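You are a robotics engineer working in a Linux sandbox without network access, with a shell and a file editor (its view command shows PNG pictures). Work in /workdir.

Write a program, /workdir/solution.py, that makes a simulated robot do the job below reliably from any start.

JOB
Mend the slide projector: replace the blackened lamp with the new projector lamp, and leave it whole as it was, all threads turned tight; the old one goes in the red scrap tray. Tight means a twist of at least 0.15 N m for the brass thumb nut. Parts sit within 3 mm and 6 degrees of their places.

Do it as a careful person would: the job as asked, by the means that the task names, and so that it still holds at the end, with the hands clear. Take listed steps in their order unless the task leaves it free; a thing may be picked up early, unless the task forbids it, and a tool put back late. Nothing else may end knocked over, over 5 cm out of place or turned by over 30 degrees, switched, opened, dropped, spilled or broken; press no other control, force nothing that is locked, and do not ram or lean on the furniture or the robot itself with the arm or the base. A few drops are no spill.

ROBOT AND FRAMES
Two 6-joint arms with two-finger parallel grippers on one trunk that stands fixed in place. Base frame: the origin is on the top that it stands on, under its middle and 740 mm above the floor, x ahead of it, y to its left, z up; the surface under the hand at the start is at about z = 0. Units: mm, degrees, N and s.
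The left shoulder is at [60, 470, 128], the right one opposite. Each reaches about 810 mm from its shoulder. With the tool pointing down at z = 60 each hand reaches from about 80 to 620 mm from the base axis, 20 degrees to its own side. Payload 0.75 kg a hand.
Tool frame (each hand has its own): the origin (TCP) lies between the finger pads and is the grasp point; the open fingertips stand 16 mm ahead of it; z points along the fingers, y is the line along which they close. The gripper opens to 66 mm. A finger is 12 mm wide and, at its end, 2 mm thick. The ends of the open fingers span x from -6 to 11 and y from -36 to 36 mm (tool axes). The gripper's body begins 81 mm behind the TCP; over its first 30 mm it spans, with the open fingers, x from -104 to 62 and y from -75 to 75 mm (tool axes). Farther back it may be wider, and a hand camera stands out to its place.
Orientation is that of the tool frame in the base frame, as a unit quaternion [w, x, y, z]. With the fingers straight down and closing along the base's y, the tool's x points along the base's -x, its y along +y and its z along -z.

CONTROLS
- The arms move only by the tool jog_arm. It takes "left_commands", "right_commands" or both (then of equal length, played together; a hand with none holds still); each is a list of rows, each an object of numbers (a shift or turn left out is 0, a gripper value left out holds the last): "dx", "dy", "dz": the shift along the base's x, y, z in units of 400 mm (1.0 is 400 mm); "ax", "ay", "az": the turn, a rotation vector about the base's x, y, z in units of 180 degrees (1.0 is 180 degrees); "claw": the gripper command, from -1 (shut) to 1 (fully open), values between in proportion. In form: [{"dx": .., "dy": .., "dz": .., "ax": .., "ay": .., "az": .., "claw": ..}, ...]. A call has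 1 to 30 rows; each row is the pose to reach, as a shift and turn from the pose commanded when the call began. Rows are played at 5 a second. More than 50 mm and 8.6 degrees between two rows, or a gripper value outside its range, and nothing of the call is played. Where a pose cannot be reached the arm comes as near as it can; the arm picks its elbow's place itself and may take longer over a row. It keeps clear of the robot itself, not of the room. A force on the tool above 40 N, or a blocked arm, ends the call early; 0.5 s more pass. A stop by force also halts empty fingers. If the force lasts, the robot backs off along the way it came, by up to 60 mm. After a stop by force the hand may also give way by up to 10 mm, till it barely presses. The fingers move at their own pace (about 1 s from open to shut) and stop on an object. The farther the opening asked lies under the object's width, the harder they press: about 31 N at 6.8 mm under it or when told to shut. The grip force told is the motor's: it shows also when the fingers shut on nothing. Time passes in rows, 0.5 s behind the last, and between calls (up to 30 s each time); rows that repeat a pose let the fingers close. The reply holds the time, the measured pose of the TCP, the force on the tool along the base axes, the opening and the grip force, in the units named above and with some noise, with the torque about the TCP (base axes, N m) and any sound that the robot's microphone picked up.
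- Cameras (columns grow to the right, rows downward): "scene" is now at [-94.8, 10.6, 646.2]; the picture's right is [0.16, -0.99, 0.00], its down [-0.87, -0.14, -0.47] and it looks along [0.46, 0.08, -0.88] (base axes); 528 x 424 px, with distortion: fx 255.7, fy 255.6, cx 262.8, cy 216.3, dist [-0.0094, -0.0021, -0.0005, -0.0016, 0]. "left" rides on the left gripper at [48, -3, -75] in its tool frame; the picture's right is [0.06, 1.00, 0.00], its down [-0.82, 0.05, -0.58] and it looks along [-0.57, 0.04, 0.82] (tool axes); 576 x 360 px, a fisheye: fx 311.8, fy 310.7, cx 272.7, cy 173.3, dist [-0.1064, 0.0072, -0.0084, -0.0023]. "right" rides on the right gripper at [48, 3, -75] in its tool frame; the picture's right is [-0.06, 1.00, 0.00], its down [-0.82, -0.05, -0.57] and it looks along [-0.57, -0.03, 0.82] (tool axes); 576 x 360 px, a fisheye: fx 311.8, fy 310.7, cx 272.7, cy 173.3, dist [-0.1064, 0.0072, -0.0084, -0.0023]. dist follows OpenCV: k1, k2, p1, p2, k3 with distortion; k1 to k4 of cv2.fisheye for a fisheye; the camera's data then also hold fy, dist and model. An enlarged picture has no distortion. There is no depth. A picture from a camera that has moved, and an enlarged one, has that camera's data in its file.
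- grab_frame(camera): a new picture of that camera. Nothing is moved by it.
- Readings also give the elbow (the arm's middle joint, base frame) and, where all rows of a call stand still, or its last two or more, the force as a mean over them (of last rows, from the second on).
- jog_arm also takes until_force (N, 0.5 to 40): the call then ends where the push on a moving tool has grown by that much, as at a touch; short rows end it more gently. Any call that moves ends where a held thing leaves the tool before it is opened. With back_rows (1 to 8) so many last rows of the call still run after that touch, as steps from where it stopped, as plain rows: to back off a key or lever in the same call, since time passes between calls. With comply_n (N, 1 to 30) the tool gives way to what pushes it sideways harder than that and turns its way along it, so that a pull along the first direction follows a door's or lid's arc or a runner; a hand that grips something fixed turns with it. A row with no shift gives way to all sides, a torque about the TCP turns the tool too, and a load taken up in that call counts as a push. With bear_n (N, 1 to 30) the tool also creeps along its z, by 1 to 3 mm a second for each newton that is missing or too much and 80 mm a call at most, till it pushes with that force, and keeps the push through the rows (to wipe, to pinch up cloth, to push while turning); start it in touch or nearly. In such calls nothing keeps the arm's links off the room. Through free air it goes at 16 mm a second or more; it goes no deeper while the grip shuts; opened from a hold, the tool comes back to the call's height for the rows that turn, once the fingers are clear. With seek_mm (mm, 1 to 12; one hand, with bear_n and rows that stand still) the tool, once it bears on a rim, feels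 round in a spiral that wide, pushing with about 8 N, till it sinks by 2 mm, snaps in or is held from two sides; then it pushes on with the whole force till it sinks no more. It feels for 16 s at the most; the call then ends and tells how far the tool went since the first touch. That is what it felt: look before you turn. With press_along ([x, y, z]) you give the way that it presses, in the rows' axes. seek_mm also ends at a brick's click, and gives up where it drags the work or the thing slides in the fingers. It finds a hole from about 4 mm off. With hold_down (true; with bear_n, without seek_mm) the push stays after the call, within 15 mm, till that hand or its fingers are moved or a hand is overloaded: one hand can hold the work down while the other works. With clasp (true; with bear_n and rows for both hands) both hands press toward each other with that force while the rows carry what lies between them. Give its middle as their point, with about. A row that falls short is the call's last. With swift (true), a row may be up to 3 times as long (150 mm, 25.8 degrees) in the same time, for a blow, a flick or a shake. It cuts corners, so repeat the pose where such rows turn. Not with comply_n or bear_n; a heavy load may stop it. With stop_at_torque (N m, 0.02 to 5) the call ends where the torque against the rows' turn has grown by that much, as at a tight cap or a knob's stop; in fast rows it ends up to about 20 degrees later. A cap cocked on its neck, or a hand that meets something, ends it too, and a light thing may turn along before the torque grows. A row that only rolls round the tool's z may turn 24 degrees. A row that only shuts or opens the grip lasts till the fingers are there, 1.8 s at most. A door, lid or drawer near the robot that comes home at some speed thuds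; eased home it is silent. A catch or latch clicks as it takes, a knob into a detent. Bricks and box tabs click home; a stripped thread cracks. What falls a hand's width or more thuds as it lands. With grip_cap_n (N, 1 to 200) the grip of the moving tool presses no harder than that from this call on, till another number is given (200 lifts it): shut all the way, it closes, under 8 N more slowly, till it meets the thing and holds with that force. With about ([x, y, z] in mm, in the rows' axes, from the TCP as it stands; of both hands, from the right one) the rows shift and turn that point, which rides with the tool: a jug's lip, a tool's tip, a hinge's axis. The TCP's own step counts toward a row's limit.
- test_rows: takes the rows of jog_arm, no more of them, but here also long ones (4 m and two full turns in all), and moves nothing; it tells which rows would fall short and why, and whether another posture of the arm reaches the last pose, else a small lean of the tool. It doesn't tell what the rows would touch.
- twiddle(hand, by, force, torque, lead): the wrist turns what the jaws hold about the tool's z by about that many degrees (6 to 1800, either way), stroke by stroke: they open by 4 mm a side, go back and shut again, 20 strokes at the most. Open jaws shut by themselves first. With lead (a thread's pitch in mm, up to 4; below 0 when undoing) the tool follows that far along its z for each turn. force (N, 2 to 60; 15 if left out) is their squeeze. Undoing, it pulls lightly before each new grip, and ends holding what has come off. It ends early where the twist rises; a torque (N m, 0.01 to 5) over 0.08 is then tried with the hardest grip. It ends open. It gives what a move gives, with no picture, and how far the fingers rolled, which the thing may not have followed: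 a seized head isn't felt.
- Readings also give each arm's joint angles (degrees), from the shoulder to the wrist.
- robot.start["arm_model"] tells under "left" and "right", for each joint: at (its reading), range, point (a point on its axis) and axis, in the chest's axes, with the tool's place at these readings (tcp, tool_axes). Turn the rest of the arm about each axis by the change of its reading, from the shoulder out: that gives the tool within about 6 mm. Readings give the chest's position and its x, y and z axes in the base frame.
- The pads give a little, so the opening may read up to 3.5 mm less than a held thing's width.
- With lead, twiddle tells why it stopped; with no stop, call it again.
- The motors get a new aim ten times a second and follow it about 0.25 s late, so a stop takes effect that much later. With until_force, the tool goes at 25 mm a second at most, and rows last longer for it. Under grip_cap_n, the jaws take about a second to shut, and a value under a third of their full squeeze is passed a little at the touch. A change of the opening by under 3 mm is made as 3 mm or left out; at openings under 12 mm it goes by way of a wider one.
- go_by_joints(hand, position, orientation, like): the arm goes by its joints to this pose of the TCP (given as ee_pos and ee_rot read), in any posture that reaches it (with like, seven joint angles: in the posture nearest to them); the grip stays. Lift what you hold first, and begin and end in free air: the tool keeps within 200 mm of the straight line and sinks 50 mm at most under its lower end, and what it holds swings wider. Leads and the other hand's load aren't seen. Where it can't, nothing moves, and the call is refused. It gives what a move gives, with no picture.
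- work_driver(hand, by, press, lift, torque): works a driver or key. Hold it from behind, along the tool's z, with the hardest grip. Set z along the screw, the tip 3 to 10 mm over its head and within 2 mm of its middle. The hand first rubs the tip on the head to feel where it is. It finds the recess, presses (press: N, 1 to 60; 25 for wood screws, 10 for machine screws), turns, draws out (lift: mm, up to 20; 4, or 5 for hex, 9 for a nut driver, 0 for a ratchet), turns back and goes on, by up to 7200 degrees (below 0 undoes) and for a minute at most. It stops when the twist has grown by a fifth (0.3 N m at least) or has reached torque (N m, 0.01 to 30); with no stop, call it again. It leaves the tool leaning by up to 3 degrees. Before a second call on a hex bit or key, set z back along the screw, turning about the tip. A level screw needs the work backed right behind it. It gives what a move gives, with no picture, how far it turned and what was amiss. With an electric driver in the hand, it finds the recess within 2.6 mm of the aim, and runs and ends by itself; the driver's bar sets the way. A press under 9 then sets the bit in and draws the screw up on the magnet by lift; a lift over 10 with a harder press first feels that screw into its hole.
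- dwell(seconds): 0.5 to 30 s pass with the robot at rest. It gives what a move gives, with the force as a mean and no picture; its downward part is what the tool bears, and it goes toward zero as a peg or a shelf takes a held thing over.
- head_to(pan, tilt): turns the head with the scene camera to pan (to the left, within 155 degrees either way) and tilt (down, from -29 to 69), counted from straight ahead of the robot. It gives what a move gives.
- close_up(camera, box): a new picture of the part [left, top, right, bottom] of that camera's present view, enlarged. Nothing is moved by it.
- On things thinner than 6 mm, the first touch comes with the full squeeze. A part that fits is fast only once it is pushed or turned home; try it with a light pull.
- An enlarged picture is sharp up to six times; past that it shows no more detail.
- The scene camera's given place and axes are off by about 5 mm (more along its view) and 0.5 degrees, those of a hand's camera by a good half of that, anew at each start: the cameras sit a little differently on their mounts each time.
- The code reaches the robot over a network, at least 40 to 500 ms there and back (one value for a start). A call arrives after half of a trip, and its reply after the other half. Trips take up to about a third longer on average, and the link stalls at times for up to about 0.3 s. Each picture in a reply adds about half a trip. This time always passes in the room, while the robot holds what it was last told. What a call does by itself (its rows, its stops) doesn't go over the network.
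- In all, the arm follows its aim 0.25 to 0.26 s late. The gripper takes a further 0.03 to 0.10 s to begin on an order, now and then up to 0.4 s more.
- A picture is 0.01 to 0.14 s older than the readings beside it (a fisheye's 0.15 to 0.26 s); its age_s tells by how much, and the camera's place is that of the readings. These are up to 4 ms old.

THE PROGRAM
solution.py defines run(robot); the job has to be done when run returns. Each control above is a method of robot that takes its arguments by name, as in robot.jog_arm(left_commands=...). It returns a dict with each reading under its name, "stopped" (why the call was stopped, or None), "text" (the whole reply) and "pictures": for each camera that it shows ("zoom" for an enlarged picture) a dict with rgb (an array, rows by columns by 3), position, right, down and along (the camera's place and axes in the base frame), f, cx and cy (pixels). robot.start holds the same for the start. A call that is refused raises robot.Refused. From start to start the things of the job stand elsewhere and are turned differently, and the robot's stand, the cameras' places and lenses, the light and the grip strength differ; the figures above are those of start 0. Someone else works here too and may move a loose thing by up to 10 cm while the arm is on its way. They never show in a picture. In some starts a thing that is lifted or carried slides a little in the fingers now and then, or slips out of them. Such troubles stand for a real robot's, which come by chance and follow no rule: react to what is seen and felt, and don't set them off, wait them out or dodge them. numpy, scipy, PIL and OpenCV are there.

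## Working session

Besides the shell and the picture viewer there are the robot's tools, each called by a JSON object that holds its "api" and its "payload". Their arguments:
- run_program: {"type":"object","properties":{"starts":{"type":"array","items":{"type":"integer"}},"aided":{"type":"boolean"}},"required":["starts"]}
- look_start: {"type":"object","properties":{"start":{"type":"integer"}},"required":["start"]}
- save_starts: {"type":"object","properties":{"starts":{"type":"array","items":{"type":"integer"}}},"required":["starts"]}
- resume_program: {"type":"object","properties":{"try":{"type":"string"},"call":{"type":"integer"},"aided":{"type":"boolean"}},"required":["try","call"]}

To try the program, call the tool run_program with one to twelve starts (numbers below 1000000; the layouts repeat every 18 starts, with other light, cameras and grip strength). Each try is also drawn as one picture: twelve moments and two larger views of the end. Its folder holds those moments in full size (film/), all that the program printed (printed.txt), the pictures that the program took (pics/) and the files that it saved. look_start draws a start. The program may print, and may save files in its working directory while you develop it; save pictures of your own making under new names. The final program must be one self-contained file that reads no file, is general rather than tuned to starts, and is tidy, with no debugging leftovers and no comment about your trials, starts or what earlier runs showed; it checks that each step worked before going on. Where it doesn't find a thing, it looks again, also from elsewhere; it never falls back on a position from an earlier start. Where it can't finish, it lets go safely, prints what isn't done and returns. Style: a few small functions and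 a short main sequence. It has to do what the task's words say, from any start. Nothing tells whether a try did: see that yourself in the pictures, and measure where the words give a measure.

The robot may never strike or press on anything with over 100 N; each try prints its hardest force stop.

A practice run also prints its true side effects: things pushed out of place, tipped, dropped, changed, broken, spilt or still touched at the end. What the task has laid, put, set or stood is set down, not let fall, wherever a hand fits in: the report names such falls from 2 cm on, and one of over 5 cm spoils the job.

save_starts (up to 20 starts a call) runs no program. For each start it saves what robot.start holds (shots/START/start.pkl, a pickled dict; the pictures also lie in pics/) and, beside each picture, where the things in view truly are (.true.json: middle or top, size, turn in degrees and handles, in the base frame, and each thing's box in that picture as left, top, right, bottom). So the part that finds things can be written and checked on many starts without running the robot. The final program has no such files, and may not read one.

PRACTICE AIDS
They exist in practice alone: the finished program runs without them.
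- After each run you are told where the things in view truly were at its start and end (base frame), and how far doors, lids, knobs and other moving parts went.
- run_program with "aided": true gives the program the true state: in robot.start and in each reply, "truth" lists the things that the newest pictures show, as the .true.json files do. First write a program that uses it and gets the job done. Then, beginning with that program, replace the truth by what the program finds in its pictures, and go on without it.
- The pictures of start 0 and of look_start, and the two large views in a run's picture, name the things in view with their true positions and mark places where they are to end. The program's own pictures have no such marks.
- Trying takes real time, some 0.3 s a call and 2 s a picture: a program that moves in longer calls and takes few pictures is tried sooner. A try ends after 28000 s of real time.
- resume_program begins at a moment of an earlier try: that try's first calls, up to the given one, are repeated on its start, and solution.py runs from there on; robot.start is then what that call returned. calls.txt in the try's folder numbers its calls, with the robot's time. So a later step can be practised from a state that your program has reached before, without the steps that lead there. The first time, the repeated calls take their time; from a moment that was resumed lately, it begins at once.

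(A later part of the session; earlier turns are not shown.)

```bash
cd /workdir && cat src/h_handle.py
```

```text
# ---------------------------------------------------------------- taking and putting

GAP = 14        # how much wider than a thing the jaws open
CLEAR = 186     # the height at which a part is clear of the projector's posts


def turned(holds, angles):
    """The holds on a round thing, turned about its axis."""
    return [Hold(spin(2, a) @ hold.T, hold.width) for hold in holds for a in angles]


def by_top(thing):
    """Whether a thing is held along its axis."""
    return thing.T[2, 2] < -0.8


def top_is_free(lamp):
    """Whether a lamp is held low enough for the other hand to take it by its top."""
    return apply(inv(lamp.T), TIPS)[2] <= 49


def square(thing):
    """Count a held round thing's turn anew, so that it is held as by the first of its holds."""
    if not thing.period:
        tool, hold = inv(thing.T), (thing.holds if by_top(thing) else thing.side_holds)[0].T
        axis = 1 if by_top(thing) else 2
        thing.T = thing.T @ spin(2, bearing(tool[:, axis]) - bearing(hold[:, axis]))


def best_hold(bench, arm, thing, holds, lift, at=None, other=None):
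    """The first hold with room, and the postures at it and 26 and 60 mm before it."""
    def rate(hold):
        tool = (thing.now() if at is None else at) @ hold.T
        if arm.postures([tool, raised(tool, lift)]) is not None:
            return rate_path(bench, arm, [backed(tool, d) for d in (0, 26, 60)], hold.width + GAP, [thing], other)
    return choose(holds, rate, 'take the ' + thing.name, 0 if thing.on or thing.upright() else 4)


def suited(thing, holds, turns):
    """Holds on a round thing on the table: at all these turns if it stands, from above if it lies."""
    if thing.period or thing.on:
        return holds
    up = thing.now()[2]
    return turned(holds, turns if abs(up[2]) > 0.8 else bearing(-up) + np.array([0, 10, -10]))


def usual_holds(thing):
    return suited(thing, thing.holds if thing.upright() else thing.side_holds, (0, 45, -45))


def odd_holds(thing):
    return suited(thing, thing.odd_holds, range(0, 360, 30))


def measure(bench, arm, thing, doubt):
    """Tells whether the hand's camera sees the thing about where it is thought to be."""
    if thing.on is bench.projector:
        bench.sight(arm, thing)
        return True
    if thing is bench.new and bench.board.T is not None and norm(bench.board.middle() - thing.middle()) < 90:
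        bench.look(arm, bench.board, doubt)
    return bench.look(arm, thing, doubt) > SURE


def approach(bench, arm, thing, holds_for, lift):
    """Come up to a thing, looking at it on the way. Returns the hold to take it by."""
    far = 2
    for _ in range(6):
        hold, qs = best_hold(bench, arm, thing, holds_for(thing), lift)
        before = thing.now()
        arm.jaws(hold.width + GAP)
        reach(bench, arm, backed(before @ hold.T, (0, 26, 60)[far]), qs[far])
        if not measure(bench, arm, thing, 7. if far == 2 else 2.):
            if thing.on is not None:
                raise Trouble('the %s is not to be seen' % thing.name)
            find(bench, thing, arm)
            far = 2
        elif far == 1 and norm(thing.middle() - apply(before, thing.centre)) < 5:
            arm.settle(backed(thing.now() @ hold.T, 26), 1.)
            return hold
        else:
            far = 1 if norm(thing.middle() - apply(before, thing.centre)) < 25 else 2
    raise Trouble('the %s does not keep still' % thing.name)


def scoop(arm, plate, hold):
    """Slide a finger under a plate that lies on its handle; in the rising jaws it tips up into line with them."""
    tool, tips = plate.now() @ hold.T, hold.T @ pose(TIPS)
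    arm.settle(pose(-22 * unit(tool[:3, 2] * (1, 1, 0))) @ tool, 1.)
    arm.go(tool, 4)
    arm.jaws(0, grip_cap_n=plate.squeeze)
    arm.go(raised(tool, 50), 4)
    arm.grasp(plate, 1.5)
    plate.T = pose(TIPS) @ inv(moved(tips, np.r_[0, 0, 0.75 - tips[2, 3], 40 * unit(np.cross(UP, tips[:3, 2]))]))


def grip(bench, arm, thing, holds_for, lift):
    hold = approach(bench, arm, thing, holds_for, lift)
    if thing is bench.baffle and not thing.upright():
        return scoop(arm, thing, hold)
    tool = thing.now() @ hold.T
    short = arm.feel(tool, tool[:3, 2], 4, step=9)
    if short > 7:
        raise Trouble('the fingers met something at the ' + thing.name)
    arm.settle(backed(tool, (short + 1) * (short > 2)), 1., tries=2)
    arm.grasp(thing, hold.width)
    square(thing)


def pick(bench, arm, thing, holds_for=usual_holds):
    lift = CLEAR - thing.seat[2, 3] if thing.on is bench.projector else 30
    grip(bench, arm, thing, holds_for, lift)
    lift_out(bench, arm, lift)


def lift_out(bench, arm, lift):
    tool = arm.now()
    arm.go(raised(tool, 9), 3)
    arm.settle(raised(tool, 9), 1., tries=3)
    arm.go(raised(tool, lift), 8)
    if arm.now()[2, 3] < tool[2, 3] + lift - 8:
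        raise Trouble('the %s does not come free' % arm.held.name)
    bench.look(arm, arm.held, 1.)


def let_go(arm, onto):
    thing = arm.release(onto)
    arm.jaws(arm.span + GAP)
    arm.go(backed(arm.now(), 40), 12)
    return thing


def best_place(bench, arm, thing, in_hand, places):
    """The first place with room, and the postures at it and over it."""
    def rate(place):
        tool = place @ inv(in_hand)
        down = rate_path(bench, arm, [tool, raised(tool, 45)], skip=[thing], width=arm.span if arm.held else 32)
        if down and down[0] > -4:
            away = rate_path(bench, arm, [tool, backed(tool, 60)], (arm.span if arm.held else 32) + GAP, [thing])
            return away and (min(down[0], away[0]), down[1])
    return choose(places, rate, 'put the %s down' % thing.name)


def put(bench, arm, places, beyond=16):
    """Set what the arm holds down at the first of the places that has room."""
    thing = arm.held
    place, qs = best_place(bench, arm, thing, thing.T, places)
    swing(bench, arm, qs[-1])
    bench.look(arm, thing, 1.)
    tool = place @ inv(thing.T)
    arm.go(raised(tool, 14), 10)
    arm.adapt()
    arm.feel(tool, -UP, 3, beyond)
    arm.go(raised(arm.now(), -0.5))
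    let_go(arm, None)
    thing.T = thing.settled(thing.T)


def check(bench, arm, thing, doubt):
    """Measure a thing on the table; search for it if it is not about where it should be."""
    if bench.look(arm, thing, doubt) < SURE:
        find(bench, thing, arm)


def look_over(bench, arm, thing):
    rest(bench, bench.other(arm))
    peer(bench, arm, thing.middle(), 230)
    check(bench, arm, thing, 8.)


def touching(thing, T):
    """That pose, raised or lowered till the thing touches the level 0."""
    return raised(T, -apply(T, thing.corners)[:, 2].min())


def leaning(lamp, in_hand, lean, turn=270):
    """The pose of a lamp that touches the level 0, its top raised by that angle and the jaws level."""
    return touching(lamp, spin(1, 90 - lean) @ spin(2, turn - bearing(in_hand[1])))


def laid(bench, thing):
    """How a held thing can be left on the table."""
    if thing in (bench.old, bench.new) and by_top(thing):
        return leaning(thing, thing.T, 33)
    if thing is bench.baffle and thing.T[2, 2] > -0.5:
        return touching(thing, spin(1, 32) @ spin(2, -bearing(thing.T[2])))
    return thing.rests[0 if thing.T[2, 2] < -0.5 else -1]


def next_arm(bench, thing):
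    """The arm that should take a thing from the table."""
    if thing is bench.old:
        return nearest_arm(bench, bench.tray.middle())
    return bench.other(bench.main) if thing is bench.new else bench.main


def takeable(bench, thing, place):
    """Whether the next arm could take a held thing in a usual way if it were left at that place."""
    arm, in_hand = thing.on, thing.T
    arm.held, thing.on, thing.T = None, None, thing.settled(place)
    able = can_take(bench, next_arm(bench, thing), thing)
    arm.held, thing.on, thing.T = thing, arm, in_hand
    return able


def bare_spots(bench, near, arms, radius, shapes):
    """Bare points of the table for a thing of that radius, best first: near, easy for the arms, far from the shapes."""
    cells = np.argwhere(bench.bare[::2, ::2] > radius + 8) * 2 * CELL + CORNER
    out = np.array([np.linalg.norm(cells - arm.chain.shoulder[:2], axis=1) for arm in arms])
    awkward = np.maximum(out.max(0) - 440, 0) + np.maximum(240 - out[0], 0)
    crowded = np.maximum(radius + 60 - bench.clearance(np.c_[cells, np.full(len(cells), 5)], shapes), 0)
    cost = np.linalg.norm(cells - near[:2], axis=1) + 3 * awkward + 4 * crowded
    return cells[np.argsort(cost)][np.sort(cost) < 900]


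def parking(bench, arm, shared):
    """Free poses on the table for the held thing: near the projector or, if shared, where both arms reach it."""
    thing, lie, shapes = arm.held, laid(bench, arm.held), bench.obstacles(arm) + bench.reserved
    near, arms = (np.array([300, 0]), (arm, *bench.arms)) if shared else (bench.projector.now()[:3, 3], (arm,))
    yaw = bearing(thing.now()[:, 1]) - 90 - bearing(thing.middle() - arm.chain.shoulder) if lie[2, 2] > 0.9 else 90
    for spot in bare_spots(bench, near, arms, np.sort(thing.size)[1] / 2, shapes):
        for turn in (0, 45, -45, 90, -90, 135, -135, 180):
            place = thing.resting(spot, yaw + turn + bearing(spot - arm.chain.shoulder[:2]), lie)
            room = bench.clearance(apply(place, thing.skin), shapes).min()
            if room < 8:
                break
            if room > 22 and (by_top(thing) and not shared or takeable(bench, thing, place)):
                yield place


def park(bench, arm, shared=False):
    thing = arm.held
    put(bench, arm, parking(bench, arm, shared))
    check(bench, arm, thing, 4.)


def meeting(bench, giver, holds):
    """Where a held thing can be passed on: its pose, the giver's posture and the taker's holds, or None."""
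    thing, taker = giver.held, bench.other(giver)
    top, side = np.array([0, 180, 90, -90, 45, -45, 135, -135]) - 70, (0, 25, -25)
    upper, turns, holds = (giver, top, turned(holds, side)) if by_top(thing) else (taker, side, turned(holds, top))

    def rate(at):
        for turn in turns:
            tool = at @ spin(2, turn) @ inv(thing.T)
            mine = rate_path(bench, giver, [backed(tool, 40), tool], other=[])
            if mine and mine[0] > 10:
                with suppress(Trouble):
                    hold, qs = best_hold(bench, taker, thing, holds, 0, at, giver.shapes(mine[1][-1]))
                    theirs = taker.shapes(qs[0], hold.width)
                    return bench.room(giver, mine[1], giver.span + GAP, [thing], theirs), mine[1]

    spots = [np.array(p, float) for p in product((260, 330, 190), (0, 70, -70), (290, 340))]
    poses = [flat(*p, bearing(upper.chain.shoulder - p)) @ spin(1, lean) @ pose(-50 * UP)
             for lean in (45, 30, 60) for p in spots]
    with suppress(Trouble):
        at, qs = choose(poses, rate, 'pass the %s on' % thing.name)
        return at, qs[-1], holds


def hand_over(bench, giver, holds):
    """Pass a round thing on; one arm holds it by its top, the other by its side. Tells whether there was a way."""
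    thing, taker = giver.held, bench.other(giver)
    rest(bench, taker)
    plan = meeting(bench, giver, holds)
    if plan is None:
        return False
    at, q, holds = plan
    swing(bench, giver, q)
    bench.look(giver, thing, 1.)
    thing.T = thing.T @ spin(2, bearing((inv(thing.now()) @ at)[:, 0]))
    grip(bench, taker, thing, lambda _: holds, 0)
    giver.held = None
    giver.jaws(giver.span + GAP)
    giver.go(backed(giver.now(), 45), 12)
    rest(bench, giver)
    bench.look(taker, thing, 1.)
    return True


def can_take(bench, arm, thing, holds_for=usual_holds):
    try:
        return best_hold(bench, arm, thing, holds_for(thing), 30, other=[])
    except Trouble:
        return None


def pick_up(bench, thing):
    """Take a thing from the table with the next arm, else with the other. If neither can, look at it again."""
    arm = next_arm(bench, thing)
    for holds_for, taker in product((usual_holds, odd_holds), (arm, bench.other(arm))):
        if can_take(bench, taker, thing, holds_for):
            rest(bench, bench.other(taker))
            return pick(bench, taker, thing, holds_for)
    look_over(bench, nearest_arm(bench, thing.middle()), thing)


def fetch(bench, thing):
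    """Get a thing into the main arm's hand, held by its top. The lamp is passed on; others are stood up first."""
    main, helper = bench.main, bench.other(bench.main)
    for _ in range(12):
        if thing.on is main and by_top(thing):
            return
        if thing.on is None:
            pick_up(bench, thing)
        elif thing is not bench.new:
            park(bench, thing.on, shared=thing.on is helper)
        elif thing.on is main or not top_is_free(thing) or not hand_over(bench, helper, thing.holds[:1]):
            park(bench, thing.on, shared=True)
    raise Trouble('the %s does not get into the hand' % thing.name)


LEANS = (25, 33, 41)


def tray_places(bench, lamp, in_hand, leans):
    """Poses of a lamp that leans on the tray's floor at one of these angles."""
    for lean, yaw, turn in product(leans, sorted(range(0, 360, 15), key=lambda a: abs(wrap(a, 180))), (90, 270)):
        yield bench.tray.now() @ spin(2, yaw) @ pose((-40, 0, 3)) @ leaning(lamp, in_hand, lean, turn)


def reserve(bench):
    """Keep the room free that the hands will need at the tray and at the new lamp."""
    main, lamp, in_hand = bench.main, bench.old, inv(bench.old.holds[0].T)
    plans = [(arm, can_take(bench, arm, bench.new)) for arm in bench.arms]
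    with suppress(Trouble):
        plans.append((main, best_place(bench, main, lamp, in_hand, tray_places(bench, lamp, in_hand, LEANS))))
    bench.reserved = [shape for arm, plan in plans if plan for q in plan[1][[0, -1]] for shape in arm.shapes(q)[:4]]


def scrap(bench, arm):
    """Lay the held lamp in the tray, leaning if it is held by its top, and look where it comes to rest."""
    lamp, tray = arm.held, bench.tray
    look_over(bench, arm, tray)
    put(bench, arm, tray_places(bench, lamp, lamp.T, LEANS if by_top(lamp) else (0,)), 6)
    look_over(bench, arm, tray)
    check(bench, arm, lamp, 14.)


def in_tray(bench, thing):
    return thing.on is None and np.all(np.abs(apply(inv(bench.tray.now()), thing.middle())) < (55, 40, 40))


# ---------------------------------------------------------------- fitting parts

def seat_pose(bench, part, turn, height=0.):
    """The tool's pose when the part in its hand is so high over its seat."""
    return raised(bench.projector.now(), height) @ part.seat @ spin(2, turn) @ inv(part.T)


def work_in(bench, arm, goal):
    """Feel down to goal; if the held part catches, slide it about under a light push. Tells whether it got there."""
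    short = arm.feel(goal, -UP, 3.5, 2, 3)
    for angle in (0, 180, 90, 270, 45, 225, 135, 315):
        if short < 1.5:
            break
        arm.go(pose(3 * (bench.projector.now() @ spin(2, angle))[:3, 0]) @ raised(goal, short - 3.5), 1.2)
        short = arm.now()[2, 3] - goal[2, 3]
    return short < 1.5


def lower_in(bench, arm, turns):
    """Bring the held part over its seat, and down through all that it must fit. Returns its turn."""
    def rate(turn):
        heights = np.linspace(0, CLEAR - part.seat[2, 3], 3)
        return rate_path(bench, arm, [seat_pose(bench, part, turn, h) for h in heights], skip=[part])

    part = arm.held
    turn, qs = choose(turns, rate, 'fit the ' + part.name)
    swing(bench, arm, qs[-1])
    bench.look(arm, part, 1.)
    for mouth in part.mouths:
        for _ in range(3):
            arm.go(seat_pose(bench, part, turn, mouth + 6), 6)
            arm.adapt()
            bench.sight(arm)
            arm.settle(seat_pose(bench, part, turn, mouth + 3), 0.7, part.T[:3, 3])
            if work_in(bench, arm, seat_pose(bench, part, turn, mouth - 4)):
                break
        else:
            raise Trouble('the %s does not go in' % part.name)
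    return turn


def snap_in(arm):
    for _ in range(12):
        if arm.snapped:
            return
        arm.press(2.5)
    raise Trouble('the lamp does not snap in')


def seat(bench, arm):
    """Set the held part on its seat and let it go."""
    part = arm.held
    jaws = bearing(part.T[1])
    turn = lower_in(bench, arm, [0] if part.period else [bearing(hold.T[:, 1]) - jaws for hold in part.holds[:4]])
    arm.go(seat_pose(bench, part, turn, 5), 5)
    if part is bench.hood:
        work_in(bench, arm, seat_pose(bench, part, turn, 0.5))
    arm.feel(seat_pose(bench, part, turn), -UP, 4, 6)
    if part is bench.new:
        snap_in(arm)
    arm.go(raised(arm.now(), -0.5))
    let_go(arm, bench.projector)
    if part is bench.new:
        part.T = part.seat


def misfit(bench, arm, part):
    """By the camera: how far a part is off its seat, in mm and degrees."""
    bench.sight(arm, part)
    off = gap(part.seat, part.T)
    far = (apply(part.T, part.centre) - apply(part.seat, part.centre)) * (0.6, 0.6, 0.3 if part is bench.new else 1)
    return norm(far), norm(off[3:] * (1, 1, part.period > 0))


# ---------------------------------------------------------------- thumb nuts

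NUT_GAP = 33        # the jaws' opening over a nut; the hood's handle is near
TIGHT = 0.15        # N m


def strokes(bench, arm, nut):
    """The ends of the widest turn that the wrist has room for over a nut, as turns of the nut's hold."""
    def rate(hold):
        q = arm.posture(bench.projector.now() @ nut.seat @ hold.T)
        return None if q is None else (0, q)

    hold, q = choose(nut.holds, rate, 'turn a nut')
    angles = np.arange(-160, 161, 10)
    rooms = bench.rooms(arm, [np.r_[q[:5], a] for a in angles], NUT_GAP, [nut, bench.hood])
    label, _ = ndimage.label(rooms > np.clip(rooms.max() - 2, -5, 0))
    run = angles[label == 1 + np.argmax(np.bincount(label, minlength=2)[1:])]
    if len(run) < 7:
        raise Trouble('there is no room to turn a nut')
    return [Hold(hold.T @ spin(2, q[5] - a), hold.width) for a in run[[0, -1]]], float(run[-1] - run[0])


def onto_nut(bench, arm, nut, hold):
    """Bring the open jaws down round a nut that is on its post."""
    arm.jaws(NUT_GAP)
    above = backed(nut.now() @ hold.T, 30)
    reach(bench, arm, above, arm.posture(above))
    bench.sight(arm, nut)
    nut.T = raised(nut.seat, max(nut.T[2, 3] - nut.seat[2, 3], 0))
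    tool = nut.now() @ hold.T
    arm.settle(backed(tool, 22), 1.)
    if arm.feel(tool, -UP, 4, step=8) > 3:
        raise Trouble('the fingers met something at a nut')


def spin_nut(arm, nut, by, **options):
    """Shut the jaws on a nut and turn it, following its thread of 1 mm. Tells whether a twist stopped the turn."""
    start = arm.q[5]
    stopped = arm.roll(by, by / 360, 0, **options)
    if arm.width < 15:
        lose(nut)
    nut.T = raised(nut.seat, max(nut.T[2, 3] - nut.seat[2, 3] + (arm.q[5] - start) / 360, 0))
    return stopped


def unscrew(bench, arm, nut):
    """Undo a nut stroke by stroke, till it follows a light pull."""
    (hold, _), sweep = strokes(bench, arm, nut)
    onto_nut(bench, arm, nut, hold)
    for _ in range(int(14 * 360 / sweep)):
        arm.settle(nut.now() @ hold.T, 1., (0, 0, 0), 3)
        spin_nut(arm, nut, -sweep, grip_cap_n=nut.squeeze)
        if nut.T[2, 3] > nut.seat[2, 3] + 6:
            tool, aim = arm.now(), arm.aim
            arm.go(raised(tool, 4))
            if arm.now()[2, 3] > tool[2, 3] + 2:
                nut.T = raised(nut.T, arm.now()[2, 3] - tool[2, 3])
                arm.grasp(nut, hold.width)
                square(nut)
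                return lift_out(bench, arm, 25)
            arm.rows([gap(arm.aim, aim)])
        arm.roll(sweep, 0, NUT_GAP)
    raise Trouble('a thumb nut does not come off')


def screw_on(bench, arm, nut):
    """Set a nut on its post, run it down with a light grip, and tighten it."""
    (_, hold), sweep = strokes(bench, arm, nut)
    if nut.on is arm:
        turn = lower_in(bench, arm, [bearing(hold.T[:, 1]) - bearing(nut.T[1])])
        arm.feel(seat_pose(bench, nut, turn), -UP, 2, 0, 1.5)
        arm.release(bench.projector)
    else:
        onto_nut(bench, arm, nut, hold)
    start, down, twists = arm.q[5], False, np.zeros(0)
    for _ in range(int(14 * 360 / sweep) + 6):
        if down:
            twists = np.r_[twists, tighten(arm, min(sweep, 90))]
            if twists[-1] > 1.75 * TIGHT or np.sum(twists > 1.2 * TIGHT) > 2:
                return arm.go(backed(arm.now(), 35), 12)
            down = twists[-1] > 0.6 * TIGHT
        else:
            down = spin_nut(arm, nut, sweep, grip_cap_n=12, stop_at_torque=0.06)
        arm.roll(arm.q[5] - start, 0, NUT_GAP)
        arm.settle(nut.now() @ hold.T, 1., (0, 0, 0), 3)
    raise Trouble('a thumb nut does not get tight')


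def tighten(arm, most):
    """With the hardest grip, turn on till the nut is well tight or the fingers slip.

    Returns the twist, less the wrist's friction."""
    step = 5
    idle = np.mean([arm.twist(step) for _ in range(3)])
    arm.jaws(0, grip_cap_n=200)
    arm.jaws(0)
    felt, start = [0, 0], arm.now()
    for _ in range(int(most / step) - 3):
        felt.append(arm.twist(step) - idle)
        if np.mean(felt[-3:]) > 1.85 * TIGHT or norm(gap(start, arm.now())[:2]) > 3:
            break
    arm.jaws(NUT_GAP)
    return np.convolve(felt, np.ones(3) / 3).max()
```

```bash
cd /workdir && cat src/d_shapes.py
```

```text
# ---------------------------------------------------------------- the things
# The projector's frame has its origin on the table under the lamp, with x toward the lens.
# Every other thing has its origin in the middle of its underside.

Hold = namedtuple('Hold', 'T width')        # the tool's pose in a thing's frame, and what the jaws then span
DOWN = np.diag([-1., 1, -1, 1])             # a tool that points down
TIPS = np.array([2.5, 0, 15.8])             # the middle between the fingertips


class Shape:
    """Pieces to be seen, and boxes (low corner, high corner) to keep clear of."""

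    def __init__(self, pieces, boxes=None):
        self.pieces = pieces
        self.boxes = np.array(boxes or bounds(pieces), float)
        self.skin = np.vstack([skin(*b) for b in self.boxes])
        low, high = self.skin.min(0), self.skin.max(0)
        self.centre, self.size = (low + high) / 2, high - low

    def distance(self, pts):
        """How far the points are from its boxes; below 0 inside them."""
        far = np.linalg.norm(np.maximum(np.abs(pts - self.centre) - self.size / 2, 0), axis=1)
        near = pts[far < 40, None]
        out = np.maximum(self.boxes[:, 0] - near, near - self.boxes[:, 1])
        far[far < 40] = (np.linalg.norm(np.maximum(out, 0), axis=2) + np.minimum(out.max(2), 0)).min(1)
        return far


class Thing(Shape):
    """T is its pose on what it is `on`: an arm, the projector, or None for the table.

    period: the turn after which it looks the same (0 if round); rests: how it can lie about;
    seat: its place on the projector; mouths: heights over the seat at which it meets something that it must fit;
    holds, side_holds: how to take it as it stands and as it lies; odd_holds: how else, if it lies awkwardly;
    squeeze: the grip on it, in N; weight: how far it makes the arm sag."""

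    def __init__(self, name, pieces, tint, period, rests=(np.eye(4),), boxes=None,
                 seat=None, mouths=(), holds=(), side_holds=(), odd_holds=(), squeeze=20, weight=0.):
        super().__init__(pieces, boxes)
        self.name, self.tint, self.period, self.rests = name, tint, period, rests
        self.seat, self.mouths, self.squeeze, self.weight = seat, mouths, squeeze, weight
        self.holds, self.side_holds, self.odd_holds = holds, side_holds, odd_holds
        self.corners = np.vstack([s.pts for s in pieces])
        self.on, self.T, self.lost = None, None, False

    def now(self):
        return self.T if self.on is None else self.on.now() @ self.T

    def put_at(self, T, on):
        self.on, self.T = on, T if on is None else inv(on.now()) @ T

    def middle(self):
        return apply(self.now(), self.centre)

    def resting(self, place, yaw, rest):
        """Its pose on the table with its middle over that place."""
        return flat(*place[:2], 0, yaw) @ pose(-apply(rest, self.centre) * (1, 1, 0)) @ rest

    def settled(self, T):
        """How it comes to lie if it is let go on the table in that pose."""
        rest = min(self.rests, key=lambda r: abs(r[2, 2] - T[2, 2]))
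        axis = 0 if rest[2, 2] > 0.5 else 2
        return T if T[2, 2] > 0.95 else self.resting(apply(T, self.centre), bearing(T[:, axis]), rest)

    def upright(self):
        return self.now()[2, 2] > 0.8


def bounds(pieces):
    return [(s.pts.min(0), s.pts.max(0)) for s in pieces if isinstance(s, Solid)]


def skin(low, high, step=16):
    """Points on a box."""
    ticks = [np.linspace(a, b, int((b - a) / step) + 2) for a, b in zip(low, high)]
    grid = np.stack(np.meshgrid(*ticks), -1).reshape(-1, 3)
    return grid[(np.isclose(grid, low) | np.isclose(grid, high)).any(1)]


def blocks(*spans, around=()):
    """A shape made of boxes, with more of them around it that are only to be kept clear of."""
    pieces = [box(*s) for s in spans]
    return Shape(pieces, [*bounds(pieces), *around])


def from_above(depth, width, yaws, tilts=(0,), tips=TIPS):
    """Holds with the fingertips down to this height of the thing."""
    return [Hold(flat(0, 0, depth + abs(tilt) / 12, yaw) @ DOWN @ spin(1, tilt) @ pose(-tips), width)
            for tilt in tilts for yaw in yaws]


def from_side(places, past, tilts):
    """Holds across a round thing at (height, width), the fingertips so far past its axis, tilted toward its top."""
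    return [Hold(flat(0, 0, height) @ spin(1, 90 + tilt) @ spin(2, flip) @ pose(p * UP - TIPS), width)
            for p in past for height, width in places for tilt in tilts for flip in (180, 0)]


def under_edge(half, yaws):
    """Slanting holds on an upturned plate, with a finger under the edge that is `half` from its middle."""
    return [Hold(spin(2, yaw) @ pose((20 - half, 0, 3)) @ spin(1, 50) @ spin(2, flip) @ pose(-TIPS), 11)
            for yaw in yaws for flip in (90, -90)]


def tipped(angle, height):
    return pose(height * UP) @ spin(1, angle)


def rounded(x, y, r, z):
    """Points round a rectangle with round corners."""
    corners = np.repeat([(1, 1, 0), (-1, 1, 0), (-1, -1, 0), (1, -1, 0)], 4, 0)
    return corners * (x - r, y - r, 0) + ring(r, z, n=16)


def make_projector():
    body = [box((-58.8, 190.8), (-58.8, 58.8), (0, 34), 4, tint='dark'), box((59, 72), (-45, 45), (30, 125), 2.5),
            box((72, 116), (-36, 36), (26, 120), 7.7, tint='teal'), box((62.2, 68), (-74.8, 74.8), (64, 111.7))]
    lens = [lathe([(27, 110), (27, 146.2)], (0, 84), 'x', tint='teal'), lathe([(24, 140), (24, 168)], (0, 84), 'x'),
            lathe([(25, 167), (25, 186)], (0, 84), 'x', tint='dark')]
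    posts = [lathe(profile, (0, y), n=16) for y in (-38, 38)
             for profile in ([(5.5, 34), (5.5, 139)], [(2.9, 139), (2.9, 173.5), (2.3, 174.4)])]
    socket = [lathe([(19, 34), (19, 46)]), Mark(ring(6.3, 44), UP)]
    return Thing('projector', body + lens + posts + socket, 'teal', 360)


def make_nut(y):
    pieces = [lathe([(11.7, 19.5), (11.7, 31)], tint='brass'), lathe([(6.5, 0), (6.5, 19.6)], tint='brass')]
    return Thing('thumb nut', pieces, 'brass', 0, (np.eye(4), tipped(180, 31), tipped(75, 6.5), tipped(90, 11.7)),
                 seat=flat(0, y, 162), mouths=(12.4,), holds=from_above(13, 23.4, (0, 90, 180, 270), tips=TIPS * UP),
                 side_holds=from_side([(26, 23.4)], (5,), (43,)),
                 odd_holds=from_side([(25, 23.4)], (5,), (0, 20, -20, 43)) + from_side([(9, 13)], (4,), (-43,)))


def make_hood():
    pieces = [box((-47, 47), (-53, 53), (0, 128), tint='teal'),
              box((-28, 28), (-12, 12), (127, 145.3), 3, tint='dark')]
    tilts = (0, -12, 12, -22, 22, -32, 32)
    return Thing('hood', pieces, 'teal', 180, seat=flat(0, 0, 34), mouths=(107, 15), squeeze=200, weight=1.,
                 holds=from_above(129, 24, (0, 180), tilts) + from_above(129, 56, (90, 270), tilts[1:]),
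                 odd_holds=from_above(129, 24, (0, 180), (-40, 40)) + from_above(129, 56, (90, 270), (-40, 40)))


def make_baffle():
    slots = [Mark([(-30, y - 0.9, 1.5), (30, y - 0.9, 1.5), (30, y + 0.9, 1.5), (-30, y + 0.9, 1.5)], UP)
             for y in (-26, -20, -14, 14, 20, 26)]
    holes = [Mark(ring(3.7, 0, (0, y)), -UP) for y in (-38, 38)]
    pieces = [box((-41, 41), (-47, 47), (0, 1.5), tint='copper'), box((-18, 18), (-6, 6), (0, 17), 2)]
    return Thing('heat baffle', pieces + slots + holes, 'copper', 180, (np.eye(4), tipped(180, 17)),
                 seat=flat(0, 0, 139), mouths=(35.4, 23), squeeze=200,
                 holds=from_above(2.7, 12, (0, 180), (0, -12, 12)),
                 side_holds=under_edge(41, (0, 180)) + under_edge(47, (90, 270)),
                 odd_holds=from_above(2.7, 12, (0, 180), (-6, 6, -40, 40)) +
                 from_above(2.7, 36, (90, 270), (0, -12, 12, -40, 40)))


def make_chimney():
    pieces = [lathe([(23, 0), (23, 26.3)]), Mark(ring(20, 26.3), UP),
              lathe([(22.3, 26.5), (22.3, 73)], hides=False, shows=False),
              lathe([(22.9, 73), (22.9, 96.5), (22.5, 100.5)], sharp=50), Mark(ring(5.8, 100.5), UP),
              lathe([(22, 99), (22, 100)], tint='steel', shows=False)]
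    return Thing('chimney', pieces, 'steel', 0, (np.eye(4), tipped(180, 100.5), tipped(90, 23)),
                 seat=flat(0, 0, 34), mouths=(84, 12), holds=from_above(80, 45.5, (70, 110, 250, 290), (0, -12, 12)),
                 side_holds=from_side([(66, 45)], (8,), (45, 38)),
                 odd_holds=from_side([(60, 45)], (8,), (45, 0, 20)) + from_side([(36, 45)], (8,), (-45, -20)))


def make_lamp(name, dome):
    pieces = [lathe([(3.9, 0), (5.9, 2.8), (5.9, 11.5)], n=16), lathe([(14.4, 11.5), (14.4, 27.7)], tint='brass'),
              lathe([(14.4, 27.7), (16, 32), (16, 73)], hides=dome == 'dark'),
              lathe([(16, 73), (15.2, 80), (10.8, 85), (1, 87.5)], tint=dome)]
    return Thing(name, pieces, 'brass' if dome == 'dark' else dome, 0, (tipped(90, 18),),
                 seat=flat(0, 0, 35), mouths=(11,), squeeze=28, holds=from_above(65, 32, (70, 110, 250, 290)),
                 side_holds=from_side([(38, 32), (20, 28.8), (45, 32)], (8, 4), (0, -20, 20)),
                 odd_holds=from_side([(56, 32), (67, 32)], (8, 4), (0, -20, 20)) +
                 from_side([(38, 32), (20, 28.8), (67, 32)], (6,), (-35, 35, -50, 50)))


def make_tray():
    pieces = [Solid(np.vstack([rounded(64, 49, 9, 0), rounded(65, 50, 9, 29.5)]), 'red', sharp=100, hides=False),
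              Mark(rounded(62, 47, 6, 30), UP)]
    walls = [((-65, -50, 0), (-62, 50, 30)), ((62, -50, 0), (65, 50, 30)),
             ((-65, -50, 0), (65, -47, 30)), ((-65, 47, 0), (65, 50, 30))]
    return Thing('scrap tray', pieces, 'red', 180, boxes=walls + [((-65, -50, 0), (65, 50, 3))])


def make_board():
    pieces = [box((-55, 55), (-45, 45), (0, 7.6), tint='wood'), box((-15, 15), (-7, 23), (7.6, 20.8), tint='wood'),
              Mark(ring(6.7, 20.8, (0, 8)), UP)]
    return Thing('lamp board', pieces, 'wood', 360)


# ---------------------------------------------------------------- the robot's own shape

def make_finger(side):
    """A finger in the tool's frame, with the jaws shut. It is drawn a little too thick, to hide its own edges."""
    z = np.r_[np.linspace(15.8, -50, 9), -78]
    x0, x1, y0, y1 = (np.interp(-z, (-15.8, 50), ends) for ends in ((-0.9, -24.7), (8.7, 24.1), (0, 6.5), (1.8, 23.1)))
    corners = np.array([[(x, side * y, h) for x in (a, b) for y in (c, d)] for a, b, c, d, h in zip(x0, x1, y0, y1, z)])
    thick = np.vstack([corners[[0, -2, -1]].reshape(-1, 3) + d for d in product((-1, 1), (-0.8, 0.8), (0.6,))])
    finger = Shape([Solid(thick)], [(corners[i:i + 2].min((0, 1)), corners[i:i + 2].max((0, 1))) for i in range(9)])
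    finger.skin = np.vstack([corners, (corners[:, :2] + corners[:, 2:]).repeat(2, 1) / 2]).reshape(-1, 3)
    finger.exact = [Solid(corners[[0, -2]].reshape(-1, 3), sharp=100)]
    return finger


FINGERS = {side: make_finger(side) for side in (-1, 1)}
HAND = blocks(((-22, 24), (-75, 75), (-112, -78)), ((-28, 28), (-32, 32), (-230, -105)),
              ((-106, -20), (-24, 24), (-142, -92)), ((20, 62), (-10, 10), (-100, -70)))
FOREARM = blocks(((-35, 35), (-35, 35), (-30, 320)))
UPPER_ARM = blocks(((-40, 40), (-35, 35), (165, 330)))
POLE = Shape([Solid([(x - z * 0.3, y, z) for x, y, z in product((-26, 26), (-26, 26), (0, 520))]),
              box((-48, 48), (-48, 48), (0, 20))],
             [((-48, -48, 0), (48, 48, 20))] +
             [((-50 - z * 0.3, -26, z), (26 - z * 0.3, 26, z + 80)) for z in range(0, 640, 80)])
FOOT = blocks(((-105, 105), (-45, 45), (-128, -103)), ((-75, 75), (-100, 100), (-128, -103)),
              ((-60, 60), (-60, 60), (-128, 60)), ((-210, -50), (-50, 50), (-128, -45)),
              around=[((-76, -76, -128), (76, 76, 62)), ((-100, -100, -128), (100, 100, -30))])
```

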